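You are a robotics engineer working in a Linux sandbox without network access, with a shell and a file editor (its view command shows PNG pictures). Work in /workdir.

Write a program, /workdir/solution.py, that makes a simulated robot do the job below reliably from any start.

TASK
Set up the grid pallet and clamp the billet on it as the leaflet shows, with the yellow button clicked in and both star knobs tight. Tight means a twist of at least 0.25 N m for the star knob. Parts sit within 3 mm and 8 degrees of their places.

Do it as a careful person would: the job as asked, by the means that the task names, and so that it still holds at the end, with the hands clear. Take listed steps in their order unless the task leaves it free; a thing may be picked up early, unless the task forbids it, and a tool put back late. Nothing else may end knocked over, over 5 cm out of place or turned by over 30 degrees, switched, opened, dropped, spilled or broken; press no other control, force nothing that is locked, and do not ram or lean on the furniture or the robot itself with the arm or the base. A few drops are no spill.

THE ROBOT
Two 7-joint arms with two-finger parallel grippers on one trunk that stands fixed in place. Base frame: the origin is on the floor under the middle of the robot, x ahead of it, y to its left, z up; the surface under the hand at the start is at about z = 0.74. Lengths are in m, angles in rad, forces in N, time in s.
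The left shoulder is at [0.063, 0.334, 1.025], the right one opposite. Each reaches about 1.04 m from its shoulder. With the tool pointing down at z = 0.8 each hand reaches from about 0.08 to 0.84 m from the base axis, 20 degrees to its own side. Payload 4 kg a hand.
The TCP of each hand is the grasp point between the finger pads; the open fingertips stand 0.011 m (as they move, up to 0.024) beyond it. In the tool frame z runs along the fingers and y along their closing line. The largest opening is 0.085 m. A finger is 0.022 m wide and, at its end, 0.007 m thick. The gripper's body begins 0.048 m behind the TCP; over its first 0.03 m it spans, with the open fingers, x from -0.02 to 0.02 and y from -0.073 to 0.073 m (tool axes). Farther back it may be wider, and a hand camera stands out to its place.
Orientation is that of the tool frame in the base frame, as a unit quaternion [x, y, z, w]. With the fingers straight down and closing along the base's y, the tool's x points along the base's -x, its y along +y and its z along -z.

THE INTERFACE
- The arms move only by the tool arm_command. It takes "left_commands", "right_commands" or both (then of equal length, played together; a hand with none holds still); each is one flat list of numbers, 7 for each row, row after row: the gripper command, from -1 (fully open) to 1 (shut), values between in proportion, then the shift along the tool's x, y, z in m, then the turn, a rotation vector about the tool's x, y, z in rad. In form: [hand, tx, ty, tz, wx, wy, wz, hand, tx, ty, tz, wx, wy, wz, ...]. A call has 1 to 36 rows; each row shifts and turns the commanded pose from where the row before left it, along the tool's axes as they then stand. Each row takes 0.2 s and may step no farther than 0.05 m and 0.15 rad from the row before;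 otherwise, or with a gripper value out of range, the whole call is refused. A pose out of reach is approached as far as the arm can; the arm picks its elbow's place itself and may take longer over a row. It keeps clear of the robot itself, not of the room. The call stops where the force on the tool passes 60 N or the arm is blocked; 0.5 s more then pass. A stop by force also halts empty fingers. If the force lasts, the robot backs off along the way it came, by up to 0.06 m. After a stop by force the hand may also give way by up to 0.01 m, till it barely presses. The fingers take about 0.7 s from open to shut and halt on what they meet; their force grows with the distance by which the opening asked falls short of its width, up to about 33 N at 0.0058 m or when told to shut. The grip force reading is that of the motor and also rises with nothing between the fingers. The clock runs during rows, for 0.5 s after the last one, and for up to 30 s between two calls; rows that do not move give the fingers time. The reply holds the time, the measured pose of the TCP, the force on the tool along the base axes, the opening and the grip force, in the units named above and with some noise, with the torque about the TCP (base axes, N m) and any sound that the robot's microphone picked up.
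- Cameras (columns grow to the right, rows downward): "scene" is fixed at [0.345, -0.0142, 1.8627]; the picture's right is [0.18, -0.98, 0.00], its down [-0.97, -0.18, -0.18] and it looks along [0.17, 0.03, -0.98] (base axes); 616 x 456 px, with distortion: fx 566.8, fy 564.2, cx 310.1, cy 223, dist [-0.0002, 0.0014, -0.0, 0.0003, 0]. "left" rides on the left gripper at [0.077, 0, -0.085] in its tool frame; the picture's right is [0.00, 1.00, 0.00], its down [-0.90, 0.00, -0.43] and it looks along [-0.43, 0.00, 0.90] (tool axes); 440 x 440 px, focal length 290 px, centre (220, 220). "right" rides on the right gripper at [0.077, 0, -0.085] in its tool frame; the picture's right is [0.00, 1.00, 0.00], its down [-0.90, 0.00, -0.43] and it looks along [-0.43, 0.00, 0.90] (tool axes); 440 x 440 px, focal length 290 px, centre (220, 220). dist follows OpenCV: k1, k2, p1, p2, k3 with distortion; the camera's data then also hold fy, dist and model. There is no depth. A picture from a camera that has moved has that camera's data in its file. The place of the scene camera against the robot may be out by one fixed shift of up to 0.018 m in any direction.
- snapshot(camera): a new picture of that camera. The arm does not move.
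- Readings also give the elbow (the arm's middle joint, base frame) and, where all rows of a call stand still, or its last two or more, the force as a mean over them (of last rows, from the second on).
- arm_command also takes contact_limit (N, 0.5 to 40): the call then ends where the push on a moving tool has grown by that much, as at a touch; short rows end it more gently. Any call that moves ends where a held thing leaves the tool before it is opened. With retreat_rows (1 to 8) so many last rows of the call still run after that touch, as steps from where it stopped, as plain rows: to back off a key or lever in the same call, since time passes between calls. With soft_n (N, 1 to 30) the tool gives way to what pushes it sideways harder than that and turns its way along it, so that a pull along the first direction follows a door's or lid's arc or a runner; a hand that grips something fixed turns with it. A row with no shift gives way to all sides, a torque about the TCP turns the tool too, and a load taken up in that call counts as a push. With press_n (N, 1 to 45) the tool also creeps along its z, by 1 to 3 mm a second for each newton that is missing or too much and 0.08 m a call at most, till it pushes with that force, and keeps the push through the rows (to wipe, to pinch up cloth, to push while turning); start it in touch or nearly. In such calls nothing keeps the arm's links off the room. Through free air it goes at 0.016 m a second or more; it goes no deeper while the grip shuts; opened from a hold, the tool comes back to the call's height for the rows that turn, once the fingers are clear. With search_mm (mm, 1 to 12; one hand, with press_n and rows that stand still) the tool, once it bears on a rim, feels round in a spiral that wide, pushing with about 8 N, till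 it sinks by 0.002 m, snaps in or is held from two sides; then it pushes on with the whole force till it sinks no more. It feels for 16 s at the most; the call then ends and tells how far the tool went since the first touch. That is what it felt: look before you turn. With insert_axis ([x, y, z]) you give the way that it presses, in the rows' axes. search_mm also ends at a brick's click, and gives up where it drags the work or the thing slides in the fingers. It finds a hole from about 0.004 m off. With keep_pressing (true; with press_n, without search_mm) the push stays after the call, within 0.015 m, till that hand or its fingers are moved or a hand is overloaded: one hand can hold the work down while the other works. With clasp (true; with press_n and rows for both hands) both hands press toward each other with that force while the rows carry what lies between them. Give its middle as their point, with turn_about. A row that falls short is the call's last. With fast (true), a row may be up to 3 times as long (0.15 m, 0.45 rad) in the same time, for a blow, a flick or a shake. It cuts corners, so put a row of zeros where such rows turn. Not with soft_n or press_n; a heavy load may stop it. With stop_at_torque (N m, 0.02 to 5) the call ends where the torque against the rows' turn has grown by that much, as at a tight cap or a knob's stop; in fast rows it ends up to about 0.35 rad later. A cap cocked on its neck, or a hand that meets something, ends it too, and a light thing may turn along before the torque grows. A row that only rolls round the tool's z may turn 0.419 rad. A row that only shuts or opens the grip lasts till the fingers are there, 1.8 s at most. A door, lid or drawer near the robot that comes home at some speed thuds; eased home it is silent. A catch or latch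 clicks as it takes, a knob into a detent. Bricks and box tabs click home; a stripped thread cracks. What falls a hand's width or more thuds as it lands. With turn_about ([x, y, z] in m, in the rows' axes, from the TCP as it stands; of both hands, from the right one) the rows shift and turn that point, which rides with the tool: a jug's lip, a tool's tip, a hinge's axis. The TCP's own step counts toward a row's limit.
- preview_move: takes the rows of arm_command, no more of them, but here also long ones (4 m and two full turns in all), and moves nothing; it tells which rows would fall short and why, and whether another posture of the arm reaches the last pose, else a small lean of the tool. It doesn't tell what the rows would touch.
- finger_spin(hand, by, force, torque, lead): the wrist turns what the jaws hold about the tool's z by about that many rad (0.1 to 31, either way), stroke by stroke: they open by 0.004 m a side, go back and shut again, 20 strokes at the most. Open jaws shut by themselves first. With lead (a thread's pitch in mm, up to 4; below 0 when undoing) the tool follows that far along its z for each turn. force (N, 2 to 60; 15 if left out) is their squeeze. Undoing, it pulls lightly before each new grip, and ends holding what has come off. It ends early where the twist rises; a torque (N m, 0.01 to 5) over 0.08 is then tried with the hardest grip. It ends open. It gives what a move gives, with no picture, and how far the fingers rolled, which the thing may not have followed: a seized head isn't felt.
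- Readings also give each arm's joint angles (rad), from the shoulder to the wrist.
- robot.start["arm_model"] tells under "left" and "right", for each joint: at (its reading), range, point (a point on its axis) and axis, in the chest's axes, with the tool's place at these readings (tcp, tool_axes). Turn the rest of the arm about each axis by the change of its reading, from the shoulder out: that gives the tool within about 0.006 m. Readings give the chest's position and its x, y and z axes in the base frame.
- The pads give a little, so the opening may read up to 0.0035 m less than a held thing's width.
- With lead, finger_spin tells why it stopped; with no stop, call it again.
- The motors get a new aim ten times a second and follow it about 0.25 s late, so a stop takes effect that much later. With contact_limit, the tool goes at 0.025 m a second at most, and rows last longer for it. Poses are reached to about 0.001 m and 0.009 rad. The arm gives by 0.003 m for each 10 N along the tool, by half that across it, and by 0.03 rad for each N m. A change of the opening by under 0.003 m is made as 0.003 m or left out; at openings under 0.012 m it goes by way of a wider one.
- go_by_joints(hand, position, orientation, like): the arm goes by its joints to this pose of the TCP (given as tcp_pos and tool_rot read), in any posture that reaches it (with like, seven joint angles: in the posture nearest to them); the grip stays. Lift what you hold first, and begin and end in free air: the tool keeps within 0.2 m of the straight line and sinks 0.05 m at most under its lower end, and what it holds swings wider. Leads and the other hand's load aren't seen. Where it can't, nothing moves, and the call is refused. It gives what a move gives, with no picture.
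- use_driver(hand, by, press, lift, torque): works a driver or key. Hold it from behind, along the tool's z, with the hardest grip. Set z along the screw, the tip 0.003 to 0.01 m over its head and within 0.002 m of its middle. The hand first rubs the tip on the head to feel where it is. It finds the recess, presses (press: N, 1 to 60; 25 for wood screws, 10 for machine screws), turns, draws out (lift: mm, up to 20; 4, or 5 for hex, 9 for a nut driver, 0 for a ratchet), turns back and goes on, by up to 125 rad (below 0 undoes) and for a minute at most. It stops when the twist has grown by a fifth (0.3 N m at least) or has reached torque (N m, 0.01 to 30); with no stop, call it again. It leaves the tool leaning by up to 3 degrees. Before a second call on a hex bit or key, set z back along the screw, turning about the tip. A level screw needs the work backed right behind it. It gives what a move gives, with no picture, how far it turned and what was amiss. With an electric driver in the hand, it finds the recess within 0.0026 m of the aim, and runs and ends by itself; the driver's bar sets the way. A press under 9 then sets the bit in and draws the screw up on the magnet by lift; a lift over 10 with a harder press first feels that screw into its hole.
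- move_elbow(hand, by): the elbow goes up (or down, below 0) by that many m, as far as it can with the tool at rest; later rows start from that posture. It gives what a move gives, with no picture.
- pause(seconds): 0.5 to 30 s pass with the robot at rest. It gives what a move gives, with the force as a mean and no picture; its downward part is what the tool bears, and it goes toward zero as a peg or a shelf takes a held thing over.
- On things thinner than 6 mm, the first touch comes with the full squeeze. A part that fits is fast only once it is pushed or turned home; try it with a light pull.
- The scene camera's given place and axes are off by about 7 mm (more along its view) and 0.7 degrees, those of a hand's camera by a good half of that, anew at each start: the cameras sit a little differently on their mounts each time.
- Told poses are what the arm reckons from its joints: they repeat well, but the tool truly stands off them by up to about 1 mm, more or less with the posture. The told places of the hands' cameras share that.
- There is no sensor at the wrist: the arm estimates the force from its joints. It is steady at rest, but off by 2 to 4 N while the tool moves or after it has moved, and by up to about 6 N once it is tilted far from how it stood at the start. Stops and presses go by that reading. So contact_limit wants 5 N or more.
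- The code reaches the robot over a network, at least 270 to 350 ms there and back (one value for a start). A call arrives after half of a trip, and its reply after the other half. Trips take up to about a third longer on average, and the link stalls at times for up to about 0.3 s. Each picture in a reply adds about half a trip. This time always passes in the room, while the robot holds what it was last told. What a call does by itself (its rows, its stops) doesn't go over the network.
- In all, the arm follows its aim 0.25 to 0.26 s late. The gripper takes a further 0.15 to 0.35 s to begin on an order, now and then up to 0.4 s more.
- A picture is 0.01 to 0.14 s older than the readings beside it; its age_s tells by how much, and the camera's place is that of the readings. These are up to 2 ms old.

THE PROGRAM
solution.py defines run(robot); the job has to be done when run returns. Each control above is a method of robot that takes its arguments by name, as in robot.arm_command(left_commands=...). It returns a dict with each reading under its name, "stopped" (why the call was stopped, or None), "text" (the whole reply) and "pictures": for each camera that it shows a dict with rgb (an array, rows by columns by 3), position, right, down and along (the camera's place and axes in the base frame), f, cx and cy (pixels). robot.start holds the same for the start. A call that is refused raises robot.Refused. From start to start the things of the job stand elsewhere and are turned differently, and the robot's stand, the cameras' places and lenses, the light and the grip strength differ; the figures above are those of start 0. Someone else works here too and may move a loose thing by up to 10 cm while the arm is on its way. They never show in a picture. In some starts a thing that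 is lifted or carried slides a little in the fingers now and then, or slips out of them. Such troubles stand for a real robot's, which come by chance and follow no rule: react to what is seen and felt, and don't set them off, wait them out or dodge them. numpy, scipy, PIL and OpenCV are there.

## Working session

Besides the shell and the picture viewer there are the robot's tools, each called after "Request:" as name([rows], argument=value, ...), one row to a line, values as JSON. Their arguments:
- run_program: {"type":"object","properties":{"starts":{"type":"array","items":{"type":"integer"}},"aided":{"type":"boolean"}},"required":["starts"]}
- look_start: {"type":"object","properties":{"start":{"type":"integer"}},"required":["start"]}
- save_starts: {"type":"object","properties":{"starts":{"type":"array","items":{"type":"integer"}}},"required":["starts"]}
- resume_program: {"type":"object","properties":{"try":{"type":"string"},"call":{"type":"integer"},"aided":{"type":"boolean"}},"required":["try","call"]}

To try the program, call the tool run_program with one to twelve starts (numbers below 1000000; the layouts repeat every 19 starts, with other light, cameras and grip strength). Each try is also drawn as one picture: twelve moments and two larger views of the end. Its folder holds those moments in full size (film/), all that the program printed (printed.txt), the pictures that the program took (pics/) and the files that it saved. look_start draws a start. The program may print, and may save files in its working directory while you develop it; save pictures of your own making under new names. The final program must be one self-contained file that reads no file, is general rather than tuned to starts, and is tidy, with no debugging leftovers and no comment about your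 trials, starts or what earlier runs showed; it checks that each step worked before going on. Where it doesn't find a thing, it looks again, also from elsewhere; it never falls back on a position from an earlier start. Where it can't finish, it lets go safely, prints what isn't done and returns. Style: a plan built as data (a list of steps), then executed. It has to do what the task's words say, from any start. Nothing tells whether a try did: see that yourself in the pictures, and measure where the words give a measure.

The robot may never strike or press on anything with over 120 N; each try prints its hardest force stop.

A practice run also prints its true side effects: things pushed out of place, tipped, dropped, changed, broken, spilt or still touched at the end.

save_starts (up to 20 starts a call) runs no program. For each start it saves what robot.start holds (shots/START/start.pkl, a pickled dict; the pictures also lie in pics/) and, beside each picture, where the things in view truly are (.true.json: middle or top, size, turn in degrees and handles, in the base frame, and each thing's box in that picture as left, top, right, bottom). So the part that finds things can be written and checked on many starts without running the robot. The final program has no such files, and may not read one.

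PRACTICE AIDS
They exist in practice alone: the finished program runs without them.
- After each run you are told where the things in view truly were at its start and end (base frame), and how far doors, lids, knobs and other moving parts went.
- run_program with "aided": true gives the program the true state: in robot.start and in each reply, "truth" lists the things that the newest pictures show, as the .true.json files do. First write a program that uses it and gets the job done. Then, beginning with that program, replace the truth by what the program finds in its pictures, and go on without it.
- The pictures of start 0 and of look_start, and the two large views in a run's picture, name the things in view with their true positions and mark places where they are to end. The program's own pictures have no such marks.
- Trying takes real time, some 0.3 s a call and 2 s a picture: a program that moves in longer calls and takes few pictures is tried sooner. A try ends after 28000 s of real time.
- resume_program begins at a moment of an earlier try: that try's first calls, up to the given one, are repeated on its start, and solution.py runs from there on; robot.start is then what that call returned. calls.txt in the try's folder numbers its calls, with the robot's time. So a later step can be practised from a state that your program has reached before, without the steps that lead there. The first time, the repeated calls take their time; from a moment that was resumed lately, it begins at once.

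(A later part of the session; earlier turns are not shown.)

```bash
cd /workdir; ls; ls src runs; wc -l src/*; cat src/a_geom.py src/b_shapes.py src/b_shapes2.py
```

```text
base.py
cal.py
cal0.npy
cal0.py
data.py
dbg.py
dbg2.py
det.py
dev.py
dims.py
e1.py
e2.py
e3.py
e4.py
fd.py
k0.py
kin.py
m0.py
mounts.pkl
pics
runs
sheet.py
shots
solution.py
src
start0
t1.py
t2.py
t3.py
t4.py
tri.py
v
runs:
002_start16
003_start0
004_start0
005_start0
006_start0
007_start1
007_start2
007_start3
007_start4
008_start10
008_start11
008_start12
008_start13
008_start14
008_start15
008_start16
008_start5
008_start6
008_start7
008_start8
008_start9
009_start0
009_start17
009_start18

src:
a_geom.py
b_shapes.py
b_shapes2.py
c_view.py
c_view2.py
c_view3.py
e_arm.py
   90 src/a_geom.py
   89 src/b_shapes.py
   32 src/b_shapes2.py
  183 src/c_view.py
   33 src/c_view2.py
  202 src/c_view3.py
   35 src/e_arm.py
  664 total
"""Sets up the grid pallet and clamps the billet on it, as the leaflet shows.

The hand cameras find the parts by fitting their shapes to the pictures. Each
step of PLAN is then done by one or more pick-and-place hops, which are checked
for reach and clearance beforehand and by a look afterwards.
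"""
from dataclasses import dataclass, field
from typing import NamedTuple

import cv2
import numpy as np
from scipy.spatial import ConvexHull
from scipy.spatial.transform import Rotation

MM = 0.001
X, Y, Z = np.eye(3)
HANDS = ("left", "right")
TABLE_Z = 0.74


# ---------------------------------------------------------------- geometry

def unit(v):
    return v / np.maximum(np.linalg.norm(v, axis=-1, keepdims=True), 1e-12)


def wrap(angle):
    return (angle + np.pi) % (2 * np.pi) - np.pi


def rot(vector):
    return Rotation.from_rotvec(vector).as_matrix()


def rotvec(matrix):
    return Rotation.from_matrix(matrix).as_rotvec()


def angle_between(a, b):
    return float(np.arccos(np.clip(unit(a) @ unit(b), -1, 1)))


def turn_onto(a, b):
    """The least rotation that takes direction a to direction b."""
    axis = np.cross(a, b)
    if np.linalg.norm(axis) < 1e-9:
        axis = np.cross(a, Y if abs(a[1]) < 0.9 else X)
    return rot(unit(axis) * angle_between(a, b))


def frame(rotation=np.eye(3), position=(0, 0, 0)):
    pose = np.eye(4)
    pose[:3, :3], pose[:3, 3] = rotation, position
    return pose


def flat(x, y, z, yaw=0.0):
    return frame(rot(Z * yaw), (x, y, z))


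def twist(v):
    return frame(rot(v[3:6]), v[:3])


def inv(pose):
    return frame(pose[:3, :3].T, -pose[:3, :3].T @ pose[:3, 3])


def apply(pose, points):
    return points @ pose[:3, :3].T + pose[:3, 3]


def shifted(pose, shift):
    return frame(pose[:3, :3], pose[:3, 3] + shift)


def yaw_of(pose):
    return float(np.arctan2(pose[1, 0], pose[0, 0]))


def tool_rotation(yaw, tilt, roll=0.0):
    """Yaw 0 has the camera on the far side; a positive tilt brings the camera on top."""
    return rot(Z * yaw) @ rot(X * roll) @ rot(-Y * tilt) @ np.diag([1.0, -1.0, -1.0])


def tool_angles(rotation):
    yaw, roll, pitch = Rotation.from_matrix(rotation @ np.diag([1.0, -1.0, -1.0])).as_euler("ZXY")
    return np.array([yaw, -pitch, roll])




# ---------------------------------------------------------------- shapes (in mm)

GREY = 0


class Paint(NamedTuple):
    channel: int            # the picture's channel that shows it
    sign: int               # of that channel's step from outside to inside; 0 for either
    exactness: float = 1.0  # of its edges: glints make them vague
    sides: float = 1.0      # how well the edges show that don't bound a top face


BLUE, GREEN, RED, YELLOW = (Paint(channel, 1) for channel in range(1, 5))
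BLACK, BRIGHT, BRASS = Paint(GREY, -1), Paint(GREY, 1), YELLOW._replace(sides=0.4)
METAL, STEEL = Paint(GREY, 0, sides=0.1), Paint(GREY, 0, exactness=0.2)


def hull_planes(points):
    planes = ConvexHull(points).equations
    return planes[np.unique(planes[:, :3].round(3), axis=0, return_index=True)[1]]


def edge_samples(starts, ends, faces_a, faces_b, paint, spacing):
    """Rows of: point, tangent, the normals of the two faces, length, paint."""
    starts, ends, faces_a, faces_b = (np.reshape(a, (-1, 3)) for a in (starts, ends, faces_a, faces_b))
    lengths = np.linalg.norm(ends - starts, axis=1)
    counts = np.ceil(lengths / (spacing * MM)).astype(int)
    edge = np.repeat(np.arange(len(counts)), counts)
    along = np.concatenate([(np.arange(n) + 0.5) / n for n in counts])[:, None]
    span = (ends - starts)[edge]
    return np.c_[starts[edge] + along * span, unit(span), faces_a[edge], faces_b[edge],
                 (lengths / counts)[edge], np.tile(paint, (len(edge), 1))]


@dataclass
class Solid:
    """A piece of a shape: its edges for the cameras, and a convex core that hides things."""
    edges: np.ndarray
    corners: np.ndarray
    core: np.ndarray


def loft(rings, paint, spacing=2.5, inset=0.4):
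    """The solid through a stack of outlines, which run anticlockwise round the stack's axis."""
    rings = np.asarray(rings, float) * MM
    ahead = np.roll(rings, -1, axis=1)
    sides = unit(np.cross(ahead[1:] - rings[:-1], rings[1:] - ahead[:-1]))
    cap = np.broadcast_to(unit(np.cross(rings[0], ahead[0]).sum(0)), (1, *rings.shape[1:]))
    faces = np.concatenate([-cap, sides, cap])
    edges = np.r_[edge_samples(rings, ahead, faces[:-1], faces[1:], paint, spacing),
                  edge_samples(rings[:-1], rings[1:], np.roll(sides, 1, axis=1), sides, paint, spacing)]
    corners = rings.reshape(-1, 3)
    return Solid(edges, corners, hull_planes(corners) + [0, 0, 0, inset * MM])


def circle(radius, z, x=0.0, y=0.0, count=24):
    angles = np.arange(count) * 2 * np.pi / count
    radius = radius / np.cos(np.pi / count) ** 0.7
    return np.c_[x + radius * np.cos(angles), y + radius * np.sin(angles), np.full(count, z)]


def rod(radius, low, high, paint, chamfers=(0, 0), x=0.0, y=0.0):
    profile = {low + chamfers[0]: radius, high - chamfers[1]: radius,
               low: radius - chamfers[0], high: radius - chamfers[1]}
    return loft([circle(profile[z], z, x, y) for z in sorted(profile)], paint)


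def block(xs, ys, zs, paint=BLACK, spacing=2.5):
    outline = [(xs[0], ys[0]), (xs[1], ys[0]), (xs[1], ys[1]), (xs[0], ys[1])]
    return loft([[(x, y, z) for x, y in outline] for z in zs], paint, spacing)


def hole(radius, z, paint, x=0.0, y=0.0, facing=1, count=12):
    """The rim of a hole in a level face, as edge samples."""
    rim = circle(radius * np.cos(np.pi / count) ** -0.3, z, x, y, count) * MM
    ahead = np.roll(rim, -1, axis=0)
    inward = unit(rim.mean(0) - (rim + ahead) / 2)
    return edge_samples(rim, ahead, facing * Z + 0 * rim, 0.01 * inward - facing * Z, paint, 10)


class Shape:
    def __init__(self, solids, holes=()):
        self.solids = solids
        self.edges = np.concatenate([solid.edges for solid in solids] + list(holes))
        self.corners = np.concatenate([solid.corners for solid in solids])
        self.centre = (self.corners.min(0) + self.corners.max(0)) / 2
        self.radius = np.linalg.norm(self.corners - self.centre, axis=1).max()


FULL_OPENING = 0.085
PIECES_IN_VIEW = 9
BOX_CORNERS = np.array([[x, y, z] for x in (0, 1) for y in (0, 1) for z in (0, 1)])


def fingertip(opening):
    """How far the fingertips stand beyond the TCP."""
    return np.sqrt(0.0575 ** 2 - (opening / 2 - 0.0057) ** 2) - 0.033


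def gripper(opening):
    """The hand as boxes in the tool frame, each by its eight corners, the fingers first."""
    inner, tip = opening / 2 / MM, fingertip(opening) / MM
    crank = 0.8 * (1 - opening / FULL_OPENING) - 0.119
    knuckle = np.array([30.6, -83.5]) + 31.7 * np.array([np.cos(crank), np.sin(crank)])

    def link(a, b, width, thickness):
        along = np.subtract(b, a)
        across = unit(along)[::-1] * [thickness, -thickness]
        return np.c_[(BOX_CORNERS[:, 0] - 0.5) * width,
                     a + BOX_CORNERS[:, 2:] * along + (BOX_CORNERS[:, 1:2] - 0.5) * across]

    finger = [link((inner + 3.75, tip - 38), (inner + 3.75, tip), 22, 7.5),
              link((inner + 19, tip - 50), (inner + 7, tip - 8), 20, 13),
              link((13.2, -77.5), (inner + 10, tip - 40), 39, 12),
              link(knuckle - [0, 6], (inner + 25, tip - 43), 27, 14)]
    rest = [link((0, -78), (0, -48), 40, 56), link((0, -150), (0, -78), 76, 82),
            link((0, -360), (0, -150), 90, 90), link((0, -118), (0, -72), 30, 42) - [41, 0, 0],
            link((0, -124), (0, -76), 66, 34) + [68, 0, 0]]
    return np.array(finger + [piece * [1, -1, 1] for piece in finger] + rest) * MM
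```

```bash
cd /workdir; cat src/c_view.py src/c_view2.py
```

```text
# ---------------------------------------------------------------- pictures

CAMERA = frame(np.array([[0, -0.9026, -0.4305], [1, 0, 0], [0, -0.4305, 0.9026]]), (0.077, 0, -0.085))


class View:
    """A picture of a hand's camera as colour channels; what the gripper hides is blank."""

    def __init__(self, picture, mount, opening):
        axes = np.array([picture["right"], picture["down"], picture["along"]]).T
        self.told = frame(Rotation.from_matrix(axes).as_matrix(), picture["position"])
        self.mount = mount
        self.focal, self.centre = picture["f"], np.array([picture["cx"], picture["cy"]]) - 0.5
        rgb = cv2.GaussianBlur(picture["rgb"].astype(np.float32), (0, 0), 0.6) + 1
        self.size = len(rgb)
        blank = np.ones(rgb.shape[:2], np.uint8)
        blank[1:-1, 1:-1] = 0
        for corners in gripper(opening)[:PIECES_IN_VIEW]:
            self.cover(blank, apply(self.tool, corners))
        seen = rgb[blank == 0]
        r, g, b = np.moveaxis(rgb / np.median(seen / seen.mean(1, keepdims=True), axis=0), 2, 0)
        layers = np.stack([(r + g + b) / 3, b - np.maximum(r, g), g - np.maximum(r, b),
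                           r - g - abs(g - b), np.minimum(r, g) - b]).clip(0)
        layers /= np.median(layers[GREY][blank == 0])
        layers[:, blank > 0] = np.nan
        self.layers = layers.reshape(-1, rgb.shape[1])

    @property
    def camera(self):
        return self.told @ twist(self.mount)

    @property
    def tool(self):
        return self.told @ inv(CAMERA)

    def pixels(self, local):
        return local[..., :2] / np.maximum(local[..., 2:], 0.01) * self.focal + self.centre

    def cover(self, mask, corners):
        outline = cv2.convexHull(self.pixels(apply(inv(self.camera), corners)).astype(np.int32))
        cv2.fillConvexPoly(mask, outline, 1)
        cv2.polylines(mask, [outline], True, 1, 4)

    def sample(self, channel, pixels):
        pixels = pixels.astype(np.float32).clip(0, self.size - 1)
        rows = pixels[..., 1] + np.float32(self.size) * np.asarray(channel, np.float32)
        return cv2.remap(self.layers, pixels[..., 0], rows, cv2.INTER_LINEAR)

    def shows(self, point):
        return bool(np.isfinite(self.sample(GREY, self.pixels(apply(inv(self.camera), point))[None, None])))


def hidden(points, eye, shape, pose):
    """Which points the shape hides from the eye."""
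    points, eye = apply(inv(pose), points), apply(inv(pose), eye)
    result = np.zeros(len(points), bool)
    for solid in shape.solids:
        near = points @ solid.core[:, :3].T + solid.core[:, 3]
        far = solid.core[:, :3] @ eye + solid.core[:, 3]
        crossing = near / (near - far + 1e-12)
        enter = np.where(near > far, crossing, 0).max(1)
        leave = np.where(near > far, 1, crossing).min(1)
        result |= np.maximum(enter, 0) < leave
    return result


class Contour:
    """The edges of a shape that a view should show, in the camera's axes and as pixels."""

    def __init__(self, view, shape, pose, others=(), most=2000):
        camera = view.camera
        eye = apply(inv(pose), camera[:3, 3])
        edges = shape.edges
        rays = eye - edges[:, :3]
        front_a, front_b = (edges[:, 6:9] * rays).sum(1) > 0, (edges[:, 9:12] * rays).sum(1) > 0
        crease = front_a & front_b & ((edges[:, 6:9] * edges[:, 9:12]).sum(1) < 0.75)
        index = np.flatnonzero((front_a != front_b) | crease)
        stride = 1 + len(index) // most
        index = index[::stride]
        points = apply(pose, edges[index, :3])
        clear = ~hidden(points, camera[:3, 3], shape, pose)
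        sight = unit(apply(pose, shape.centre) - camera[:3, 3])
        for other in others:
            offset = other.centre - camera[:3, 3]
            if np.linalg.norm(offset - sight * (offset @ sight)) < other.shape.radius + 1.3 * shape.radius:
                clear &= ~hidden(points, camera[:3, 3], other.shape, other.pose)
        self.index = index[clear]
        edges, self.crease = edges[self.index], crease[self.index]
        relative = inv(camera) @ pose
        self.points = apply(relative, edges[:, :3])
        across = np.cross(unit(self.points), edges[:, 3:6] @ relative[:3, :3].T)
        outward = (edges[:, 6:9] + edges[:, 9:12]) @ relative[:3, :3].T
        self.across = unit(across) * np.sign((across * outward).sum(1, keepdims=True))
        self.pixels, self.normals = view.pixels(self.points), unit(self.across[:, :2])
        scale = view.focal / np.maximum(self.points[:, 2], 0.01)
        self.gain = scale / np.linalg.norm(self.across[:, :2], axis=1).clip(0.1)
        upper = np.maximum(edges[:, 6:9] @ pose[2, :3], edges[:, 9:12] @ pose[2, :3]) > 0.8
        bend = 1 - (edges[:, 6:9] * edges[:, 9:12]).sum(1)
        salience = np.where(upper, 1, edges[:, 16]) * np.where(self.crease & (edges[:, 16] == 1), 0.4 * bend, 1)
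        self.weights = stride * edges[:, 12] * np.linalg.norm(across, axis=1) * scale * salience
        self.exactness = edges[:, 15]
        self.channels = np.where(self.crease, GREY, edges[:, 13])[:, None]
        self.signs = np.where(self.crease, 0, edges[:, 14])[:, None]
        self.view = view

    def sample(self, pixels):
        return self.view.sample(GREY, pixels) + 0.3, self.view.sample(self.channels, pixels)

    def contrast(self, grey_in, paint_in, grey_out, paint_out):
        """The step in brightness or in depth of colour, counted in the sense that the paint asks for."""
        steps = np.where(self.channels == GREY, 2 * (grey_in - grey_out) / (grey_in + grey_out),
                         paint_in / grey_in - paint_out / grey_out)
        return np.where(self.signs == 0, abs(steps), (steps * self.signs).clip(0))

    def find_edges(self, reach):
        """For each sample the distance to the likeliest edge in pixels, and the trust in it."""
        offsets = np.arange(-np.ceil(reach) - 2, np.ceil(reach) + 2.1, 0.5)
        grey, paint = self.sample(self.pixels[:, None] + self.normals[:, None] * offsets[:, None])
        wide = self.contrast(grey[:, :-8], paint[:, :-8], grey[:, 8:], paint[:, 8:])
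        narrow = self.contrast(grey[:, 2:-6], paint[:, 2:-6], grey[:, 6:-2], paint[:, 6:-2])
        contrast = np.nan_to_num(np.where(self.channels == GREY, narrow, 0.7 * wide))
        slope = np.hypot(grey[:, 1:-5] - grey[:, 5:-1], (paint[:, 1:-5] - paint[:, 5:-1]) * (self.channels != GREY))
        before, here, after = slope[:, :-2], slope[:, 1:-1], slope[:, 2:]
        offsets = offsets[4:-4]
        peak = (here >= before) & (here > after)
        best = (peak * np.sqrt(contrast) * np.exp(-0.7 * (offsets / reach) ** 2)).argmax(1)
        before, here, after, peak, contrast = (a[np.arange(len(best)), best] for a in (before, here, after, peak, contrast))
        distance = offsets[best] + np.where(peak, 0.25 * (after - before) / (2 * here - before - after).clip(1e-6), 0)
        self.weights = self.weights * np.isfinite(wide[:, len(offsets) // 2])
        return distance, peak * contrast ** 2 / (contrast ** 2 + 0.07 ** 2)


SLIDE = np.eye(6)[[0, 1, 5]] * [[0.01], [0.01], [0.3]]
FREE = np.diag([0.01, 0.01, 0.005, 0.1, 0.1, 0.3])
BEARINGS = np.array([[np.cos(angle), np.sin(angle)] for angle in np.arange(6) * np.pi / 6])
MOUNT_SPREAD = np.array([0.004, 0.004, 0.004, 0.01, 0.01, 0.01])


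@dataclass
class Match:
    pose: np.ndarray
    support: float          # the share of the expected edges that the pictures show, the worst bearing counting half
    evidence: float         # their length, less a part of that of all expected edges


def fit(shape, pose, views, freedom=SLIDE, reaches=(4, 3, 2, 1.5), others=(), mount=None):
    """Moves a shape onto its edges in the views.

    The rows of freedom are the likely shifts and turns about its centre. A mount is fitted along.
    """
    centre, start = apply(pose, shape.centre), pose
    count = len(freedom)
    state = np.r_[np.zeros(count), [] if mount is None else mount / MOUNT_SPREAD]
    for reach in reaches:
        normal, gradient = np.eye(len(state)), -state
        found, total = np.zeros(len(BEARINGS)), np.full(len(BEARINGS), 8.0)
        for view in views:
            contour = Contour(view, shape, pose, others)
            if not len(contour.index):
                continue
            distance, trust = contour.find_edges(reach)
            camera = view.camera
            across = contour.across @ camera[:3, :3].T
            slopes = np.c_[across, np.cross(apply(camera, contour.points) - centre, across)] @ freedom.T
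            if mount is not None:
                slopes = np.c_[slopes, -np.c_[contour.across, np.cross(contour.points, contour.across)] * MOUNT_SPREAD]
            slopes *= contour.gain[:, None]
            weights = contour.weights * contour.exactness * trust / (1 + (2.5 * distance / reach) ** 2)
            normal += slopes.T @ (slopes * weights[:, None])
            gradient = gradient + slopes.T @ (weights * distance)
            slack = (0.7 + 0.4 * MM * contour.gain) / contour.exactness ** 0.3
            shares = contour.weights[:, None] * (unit(across[:, :2]) @ BEARINGS.T) ** 2
            found += (trust * np.exp(-0.5 * (distance / slack) ** 2)) @ shares
            total += shares.sum(0)
        state = state + np.linalg.solve(normal, gradient)
        move = state[:count] @ freedom
        pose = frame(rot(move[3:]), centre + move[:3]) @ shifted(start, -centre)
        if mount is not None:
            mount[:] = state[count:] * MOUNT_SPREAD
    support = (found.sum() / total.sum() + (found / total).min()) / 2
    return Match(pose, support, (support - 0.45) * total.mean())


def resting(shape, rotation, x, y, floor):
    """The pose of a shape with its centre over (x, y) and its lowest point on a floor."""
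    centre = rotation @ shape.centre
    return frame(rotation, (x - centre[0], y - centre[1], floor - (shape.corners @ rotation[2]).min()))


def search(shape, poses, views, radius, others=()):
    """Tries each pose at all places within a radius and fits the best of them."""
    step = np.clip(shape.radius / 20, 2 * MM, 8 * MM)
    ticks = np.arange(-(radius // step), radius // step + 1) * step
    shifts = np.array([(x, y, 0) for x in ticks for y in ticks if np.hypot(x, y) <= radius])
    ranked = []
    for pose in poses:
        found, total = np.zeros(len(shifts)), np.full(len(shifts), 15.0)
        for view in views[:3] if shape.radius < 0.1 else views:
            contour = Contour(view, shape, pose, others, most=90)
            if not len(contour.index):
                continue
            middle = apply(inv(view.camera), apply(pose, shape.centre))
            moves = view.pixels(middle + shifts @ view.camera[:3, :3]) - view.pixels(middle)
            places = contour.pixels[:, None].astype(np.float32) + moves.astype(np.float32)
            width = (contour.normals * max(1.5, 0.8 * step * view.focal / max(middle[2], 0.05)))[:, None]
            strength = contour.contrast(*contour.sample(places - width), *contour.sample(places + width))
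            found += contour.weights @ np.nan_to_num(strength / (strength + 0.15))
            total += contour.weights @ np.isfinite(strength)
        best = np.argmax(found / total)
        ranked.append((found[best] / total[best], shifted(pose, shifts[best])))
    ranked.sort(key=lambda entry: -entry[0])
    reaches = np.array([4, 3, 2, 1.5]) * (step / (2 * MM)) ** np.array([0.7, 0.5, 0.3, 0])
    return max((fit(shape, pose, views, SLIDE, reaches, others) for _, pose in ranked[:8]),
               key=lambda match: match.evidence)
```

```bash
cd /workdir; cat src/c_view3.py src/e_arm.py; cat kin.py
```

```text
# ---------------------------------------------------------------- the parts

PITCH, PEG, PALLET_HEIGHT = 30, 11, 25
GRID = {column + str(row + 1): np.array([(index - 3) * PITCH, (row - 2) * PITCH])
        for index, column in enumerate("ABCDEFG") for row in range(5)}
STUDS = ("B3", "F3")


@dataclass(eq=False)
class Kind:
    """A sort of thing. Its frame has z up as it is mounted, and the origin on its seat."""
    name: str
    shape: Shape
    count: int
    rests: list             # the turns (degrees about x, y) in which it can lie
    symmetry: int           # how many turns about z look alike; 0 for round things
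    spot: tuple             # its paint, height and half width (mm) as seen from afar

    def rest_poses(self, x, y, floor):
        steps = 12 * int(np.ceil(self.shape.radius / 0.02).clip(1, 6))
        poses = []
        for rest in self.rests:
            turns = np.arange(steps) * 2 * np.pi / steps
            if sum(rest) % 180 == 0:
                turns = turns[:steps // self.symmetry] if self.symmetry else [0.0]
            tilt = rot(np.radians([*rest, 0]))
            poses += [resting(self.shape, rot(Z * turn) @ tilt, x, y, floor) for turn in turns]
        return poses


def pegged(radius, height, paint, chamfer=0.0, peg_paint=STEEL):
    return Shape([rod(radius, 0, height, paint, (0, chamfer)), rod(4.8, -PEG, 0, peg_paint, (1.5, 0))])


def star(z):
    angles = np.arange(48) * np.pi / 24
    radii = 17.5 + 1.5 * np.cos(6 * angles)
    return np.c_[radii * np.cos(angles), radii * np.sin(angles), np.full(48, z)]


def extruded(profile, half_width, paint, spacing=2.5):
    return loft([[(x, y, z) for x, z in profile] for y in (half_width, -half_width)], paint, spacing)


def rack(half_length, half_width, holes):
    return Shape([block((-half_length, half_length), (-half_width, half_width), (0, 24), METAL, 5)],
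                 [hole(5.5, 24, BRIGHT, x, y) for x, y in holes])


UPRIGHT, FLIPPED, LYING = (0, 0), (0, 180), (0, 90)
PALLET = Kind("pallet", Shape(
    [block((-112.2, 112.2), (-82.2, 82.2), (-PALLET_HEIGHT, 0), METAL, 6),
     block((-112, 112), (-85, -82.2), (-PALLET_HEIGHT, 0), RED, 6)]
    + [rod(4, 0, 70, STEEL, (0, 0), *GRID[name]) for name in STUDS],
    [hole(5.1, 0, BRIGHT, *GRID[name]) for name in GRID if name not in STUDS]),
    1, [UPRIGHT], 1, (BRIGHT, 25, 90))
LEAFLET = Kind("leaflet", Shape([extruded([(0, 0), (1, 0), (151, 283), (150, 283)], 210, STEEL, 8)]),
               1, [UPRIGHT], 1, (BRIGHT, 100, 120))
BIG_RACK = Kind("big rack", rack(70, 46, [(x, y) for x in (-48, 0, 48) for y in (-24, 24)]),
                2, [UPRIGHT], 2, (BRIGHT, 24, 45))
SMALL_RACK = Kind("small rack", rack(50, 30, [(-30, 6), (30, 6)]), 1, [UPRIGHT], 1, (BRIGHT, 24, 45))
BILLET = Kind("billet", Shape([block((-51.4, 51.4), (-29, 29), (0, 23.5), METAL, 4)]),
              1, [UPRIGHT, (90, 0)], 2, (BRIGHT, 24, 45))
JAW = Kind("side jaw", Shape(
    [block((-41.7, 41.7), (-9.6, 19.6), (0.3, 27.7), GREEN), block((-40, 40), (19.6, 23), (14, 27), STEEL)]
    + [rod(4.8, -PEG, 0.3, STEEL, (1.5, 0), x) for x in (-PITCH, PITCH)]),
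    1, [(-78, 0), (-34, 0), (90, 0), (180, 0), UPRIGHT], 1, (GREEN, 18, 30))
KNOB = Kind("star knob", Shape([loft([star(7), star(21.5)], RED, inset=1.5), rod(10, 0, 7, STEEL)],
                               [hole(4.3, 21.5, BRIGHT)]), 2, [UPRIGHT, FLIPPED, LYING], 6, (RED, 18, 18))
PIN = Kind("stop pin", pegged(7.8, 29.7, BLUE), 3, [UPRIGHT, LYING, FLIPPED], 0, (BLUE, 24, 10))
PAD = Kind("rest pad", pegged(8.4, 11.7, BRASS), 4, [UPRIGHT, LYING, (0, 68), FLIPPED], 0, (YELLOW, 15, 10))
BUTTON = Kind("button", pegged(9.8, 14.4, YELLOW, 1.0, YELLOW), 1, [UPRIGHT, LYING, (0, 65), FLIPPED], 0, (YELLOW, 15, 10))
STRAP = Kind("strap clamp", Shape([extruded([(-42, 0), (34, 0), (34, 6), (21.5, 13.5), (-42, 13.5)], 12, BLACK)],
                                  [hole(4.9, 13.5, BRIGHT), hole(4.9, 0, BRIGHT, facing=-1)]),
             2, [UPRIGHT, FLIPPED, (90, 0), (-90, 0)], 1, (BLACK, 15, 16))
POST = Kind("heel post", pegged(8.9, 35.7, BLACK), 2, [UPRIGHT, LYING, FLIPPED], 0, (BLACK, 15, 16))
WASHER = Kind("washer", Shape([rod(10.8, 0, 8.6, METAL)], [hole(4.7, 8.6, BRIGHT), hole(4.7, 0, BRIGHT, facing=-1)]),
              2, [UPRIGHT, LYING], 0, (BLACK, 8.6, 4))

# They are searched for in this order, so that no kind takes the place of a larger look-alike.
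FLAT_TOPS = (PALLET, BIG_RACK, SMALL_RACK, BILLET)
KINDS = (PALLET, LEAFLET, BIG_RACK, SMALL_RACK, BILLET, JAW, KNOB, PIN, BUTTON, PAD, STRAP, POST, WASHER)


@dataclass(eq=False)
class Thing:
    kind: Kind
    pose: np.ndarray
    support: float = 1.0
    placed: bool = False

    @property
    def shape(self):
        return self.kind.shape

    @property
    def centre(self):
        return apply(self.pose, self.shape.centre)

    @property
    def corners(self):
        return apply(self.pose, self.shape.corners)

    @property
    def top(self):
        return apply(self.pose, self.shape.solids[0].corners)[:, 2].max()

    def holds(self, point, margin):
        local = apply(inv(self.pose), point)
        return any((solid.core[:, :3] @ local + solid.core[:, 3]).max() < margin for solid in self.shape.solids)


# ---------------------------------------------------------------- finding things

MAP_STEP = 2 * MM
MAP = np.stack(np.meshgrid(np.arange(0.18, 1.0, MAP_STEP), np.arange(-0.72, 0.62, MAP_STEP), [TABLE_Z],
                           indexing="ij"), -1)[:, :, 0].astype(np.float32)
FOUND, SURE = 0.5, 0.64
DEBUG=0


def spots(kind, views, known):
    """Places where the views show a spot of the kind's paint and size that no known thing explains."""
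    paint, height, size = kind.spot
    see_through = () if kind in (*FLAT_TOPS, LEAFLET, WASHER) else FLAT_TOPS
    total, count = np.zeros((2, *MAP.shape[:2]), np.float32)
    for view in views:
        explained = np.zeros((view.size, view.size), np.uint8)
        for thing in known:
            for solid in thing.shape.solids if thing.kind not in see_through else ():
                view.cover(explained, apply(thing.pose, solid.corners))
        pixels = view.pixels(apply(inv(view.camera) @ flat(0, 0, height * MM), MAP)).astype(np.float32)
        grey = view.sample(GREY, pixels)
        if paint.channel == GREY:
            value = paint.sign * np.log(grey).clip(-0.8, 0 if see_through else 0.6)
        else:
            value = view.sample(paint.channel, pixels) / (grey + 0.3)
        usable = np.isfinite(value) & (cv2.remap(explained, pixels, None, cv2.INTER_NEAREST) == 0)
        total += np.where(usable, value, 0)
        count += usable
    mean, seen = total / np.maximum(count, 1), (count > 0).astype(np.float32)

    def average(width):
        sigma = width * MM / MAP_STEP
        return cv2.GaussianBlur(mean, (0, 0), sigma) / (cv2.GaussianBlur(seen, (0, 0), sigma) + 0.2)

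    strength = average(size / 2) - (average(1.4 * size) if size < 20 else 0)
    peaks = (strength > 0.04) & (strength == cv2.dilate(strength, np.ones((7, 7))))
    return MAP[peaks][np.argsort(-strength[peaks])] + Z * height * MM


def best_views(point, views):
    """The views that show a point, the closest and most central first."""
    def awkwardness(view):
        local = apply(inv(view.camera), point)
        return np.linalg.norm(local) ** 3 / local[2] ** 2
    return sorted((view for view in views if view.shows(point)), key=awkwardness)[:6]


def recognise(kind, point, views, known, radius=None):
    """The thing of this kind that best explains the views near a point, on the table or on something."""
    if kind is not LEAFLET:
        views = best_views(point, views)
    radius = radius or 0.5 * min(kind.shape.radius, 0.2) + 0.006
    under = [thing for thing in known if kind not in FLAT_TOPS and thing.kind in (*FLAT_TOPS, STRAP, WASHER)
             and thing.holds(np.r_[point[:2], thing.top - 2 * MM], 0.02)]
    floors = {TABLE_Z} | {round(thing.top - sunk * MM, 3) for thing in under for sunk in (0, PEG)}
    best = Match(flat(*point), 0.0, -np.inf)
    for floor in sorted(floors, key=lambda floor: abs(floor - TABLE_Z)):
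        if views and floor >= TABLE_Z and best.support < SURE:
            match = search(kind.shape, kind.rest_poses(*point[:2], floor), views, radius, known)
            if 0.35 < match.support < FOUND and len(views) > 1:
                leaning = fit(kind.shape, match.pose, views, FREE, others=known)
                match = leaning if leaning.support > match.support + 0.12 else match
            centre = apply(match.pose, kind.shape.centre)
            if DEBUG: print(kind.name,point,floor,len(views),centre,round(match.pose[2,2],2),round(match.support,2),round(match.evidence))
            if match.evidence > best.evidence and not any(other.holds(centre, 0.002) for other in known):
                best = match
    return Thing(kind, best.pose, best.support)


def find_missing(kind, views, known):
    """Adds to the known things those of a kind that are lacking and that the views show."""
    lacking = kind.count - sum(thing.kind is kind for thing in known)
    tried, found = [], []
    while len(tried) < 3 * lacking + 10 and sum(thing.support > SURE for thing in found) < lacking:
        point = next((point for point in spots(kind, views, known + found)
                      if on_table(point, known) and all(np.linalg.norm(point - old) > 0.008 for old in tried)), None)
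        if point is None:
            break
        tried.append(point)
        thing = recognise(kind, point, views, known + found)
        if thing.support > FOUND:
            found.append(thing)
    known += sorted(found, key=lambda thing: -thing.support)[:lacking]


def on_table(point, known):
    offset = point - known[0].centre if known else np.zeros(3)
    return -0.29 < offset[0] < 0.45 and abs(offset[1]) < 0.59
# ---------------------------------------------------------------- arms

SHOULDER = {"left": np.array([0.06, 0.33, 1.025]), "right": np.array([0.06, -0.33, 1.025])}
JOINT_SIGNS = {"left": np.array([-1, 1, 1, 1, 1, 1, 1]), "right": np.array([1, 1, -1, 1, -1, 1, -1])}
UPPER_ARM, FOREARM, WRIST_TO_TCP = 0.4208, 0.3143, 0.3095
MAX_ROWS = 36


def azimuth(hand, pose):
    wrist = pose[:3, 3] - WRIST_TO_TCP * pose[:3, 2] - SHOULDER[hand]
    return float(np.arctan2(wrist[1], wrist[0]))


def path_between(hand, start, end, step=0.048, turn=0.14, count=None):
    """Poses along a straight line; the yaw goes round the way that the wrist allows."""
    a, b = tool_angles(start[:3, :3]), tool_angles(end[:3, :3])
    if abs(wrap(b[0] - a[0])) < 0.3:
        b[0] = a[0] + wrap(b[0] - a[0])
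    else:
        for angles, pose in ((a, start), (b, end)):
            angles[0] = azimuth(hand, pose) + wrap(angles[0] - azimuth(hand, pose))
    shift = end[:3, 3] - start[:3, 3]
    swing = np.hypot(abs(b[0] - a[0]) + abs(b[2] - a[2]), b[1] - a[1])
    count = count or int(np.ceil(max(np.linalg.norm(shift) / step, swing / turn, 1e-6)))
    return [frame(tool_rotation(*(a + (b - a) * t)), start[:3, 3] + shift * t)
            for t in np.arange(1, count + 1) / count]


def rows_along(start, poses, grip):
    rows = []
    for pose in poses:
        step = inv(start) @ pose
        rows += [grip, *step[:3, 3], *rotvec(step[:3, :3])]
        start = pose
    return [float(value) for value in rows]
SHOULDER={'left':np.array([0.06,0.33,1.0247]),'right':np.array([0.06,-0.33,1.0247])}
SIGNS={'left':np.array([-1,1,1,1,1,1,1.]),'right':np.array([1,1,-1,1,-1,1,-1.])}
L1,L2,L3=0.4208,0.3143,0.3095
def rz(a):
    a=np.asarray(a,float); c,s,o,i=np.cos(a),np.sin(a),np.zeros_like(a),np.ones_like(a)
    return np.stack([c,-s,o,s,c,o,o,o,i],-1).reshape(a.shape+(3,3))
def ry(a):
    a=np.asarray(a,float); c,s,o,i=np.cos(a),np.sin(a),np.zeros_like(a),np.ones_like(a)
    return np.stack([c,o,s,o,i,o,-s,o,c],-1).reshape(a.shape+(3,3))
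def unit(v): return v/np.maximum(np.linalg.norm(v,axis=-1,keepdims=True),1e-12)
def ik(h,p,R,sw,flip=False):
    w=p-L3*R[...,2]-SHOULDER[h]; d=np.linalg.norm(w,axis=-1); n=w/d[...,None]
    a=np.arccos(np.clip((L1**2+d**2-L2**2)/(2*L1*d),-1,1))
    up=unit(np.array([0,0,1.])-n*n[...,2:]); side=np.cross(n,up)
    sw=np.asarray(sw)[...,None]; e=up*np.cos(sw)+side*np.sin(sw)
    u=n*np.cos(a)[...,None]+e*np.sin(a)[...,None]; ax=np.cross(e,n)
    t4=np.arccos(np.clip((d**2-L1**2-L2**2)/(2*L1*L2),-1,1))+0*u[...,0]
    R3=np.stack([np.cross(ax,u),ax,u],-1)
    s=np.where(R3[...,2,0]<=0,1.,-1.)
    t1=np.arctan2(s*u[...,1],s*u[...,0]); t2=s*np.arccos(u[...,2]); t3=np.arctan2(s*R3[...,2,1],-s*R3[...,2,0])
    return t1,t2,t3,t4,R3
def ikfull(h,p,R,sw,flip=False):
    t1,t2,t3,t4,R3=ik(h,p,R,sw)
    M=rz(t1)@ry(t2)@rz(t3)
    if abs(t3)>2: pass
    W=np.swapaxes(R3@ry(t4),-1,-2)@R*np.array([-1,-1,1.])
    s=-1. if flip else 1.
    t6=s*np.arccos(np.clip(W[...,2,2],-1,1)); t5=np.arctan2(s*W[...,1,2],s*W[...,0,2]); t7=np.arctan2(s*W[...,2,1],-s*W[...,2,0])
    q=np.array([t1,t2,t3,t4,t5,t6,t7])
    if abs(t3)>np.pi/2 or abs(t1)>2.2:
        q[0]-=np.pi*np.sign(t1); q[1]*=-1; q[2]-=np.pi*np.sign(t3)
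    return q*SIGNS[h]
def fk(h,q):
    t=q*SIGNS[h]; R=rz(t[0])@ry(t[1])@rz(t[2]); e=SHOULDER[h]+L1*R[:,2]; R=R@ry(t[3]); w=e+L2*R[:,2]
    R=R@rz(t[4])@ry(t[5])@rz(t[6])*np.array([-1,-1,1.]); return w+L3*R[:,2],R,e
def swivel(h,p,R,e):
    n=unit(p-L3*R[:,2]-SHOULDER[h]); up=unit(np.array([0,0,1.])-n*n[2]); e=np.array(e)-SHOULDER[h]
    return np.arctan2(e@np.cross(n,up),e@up)
```

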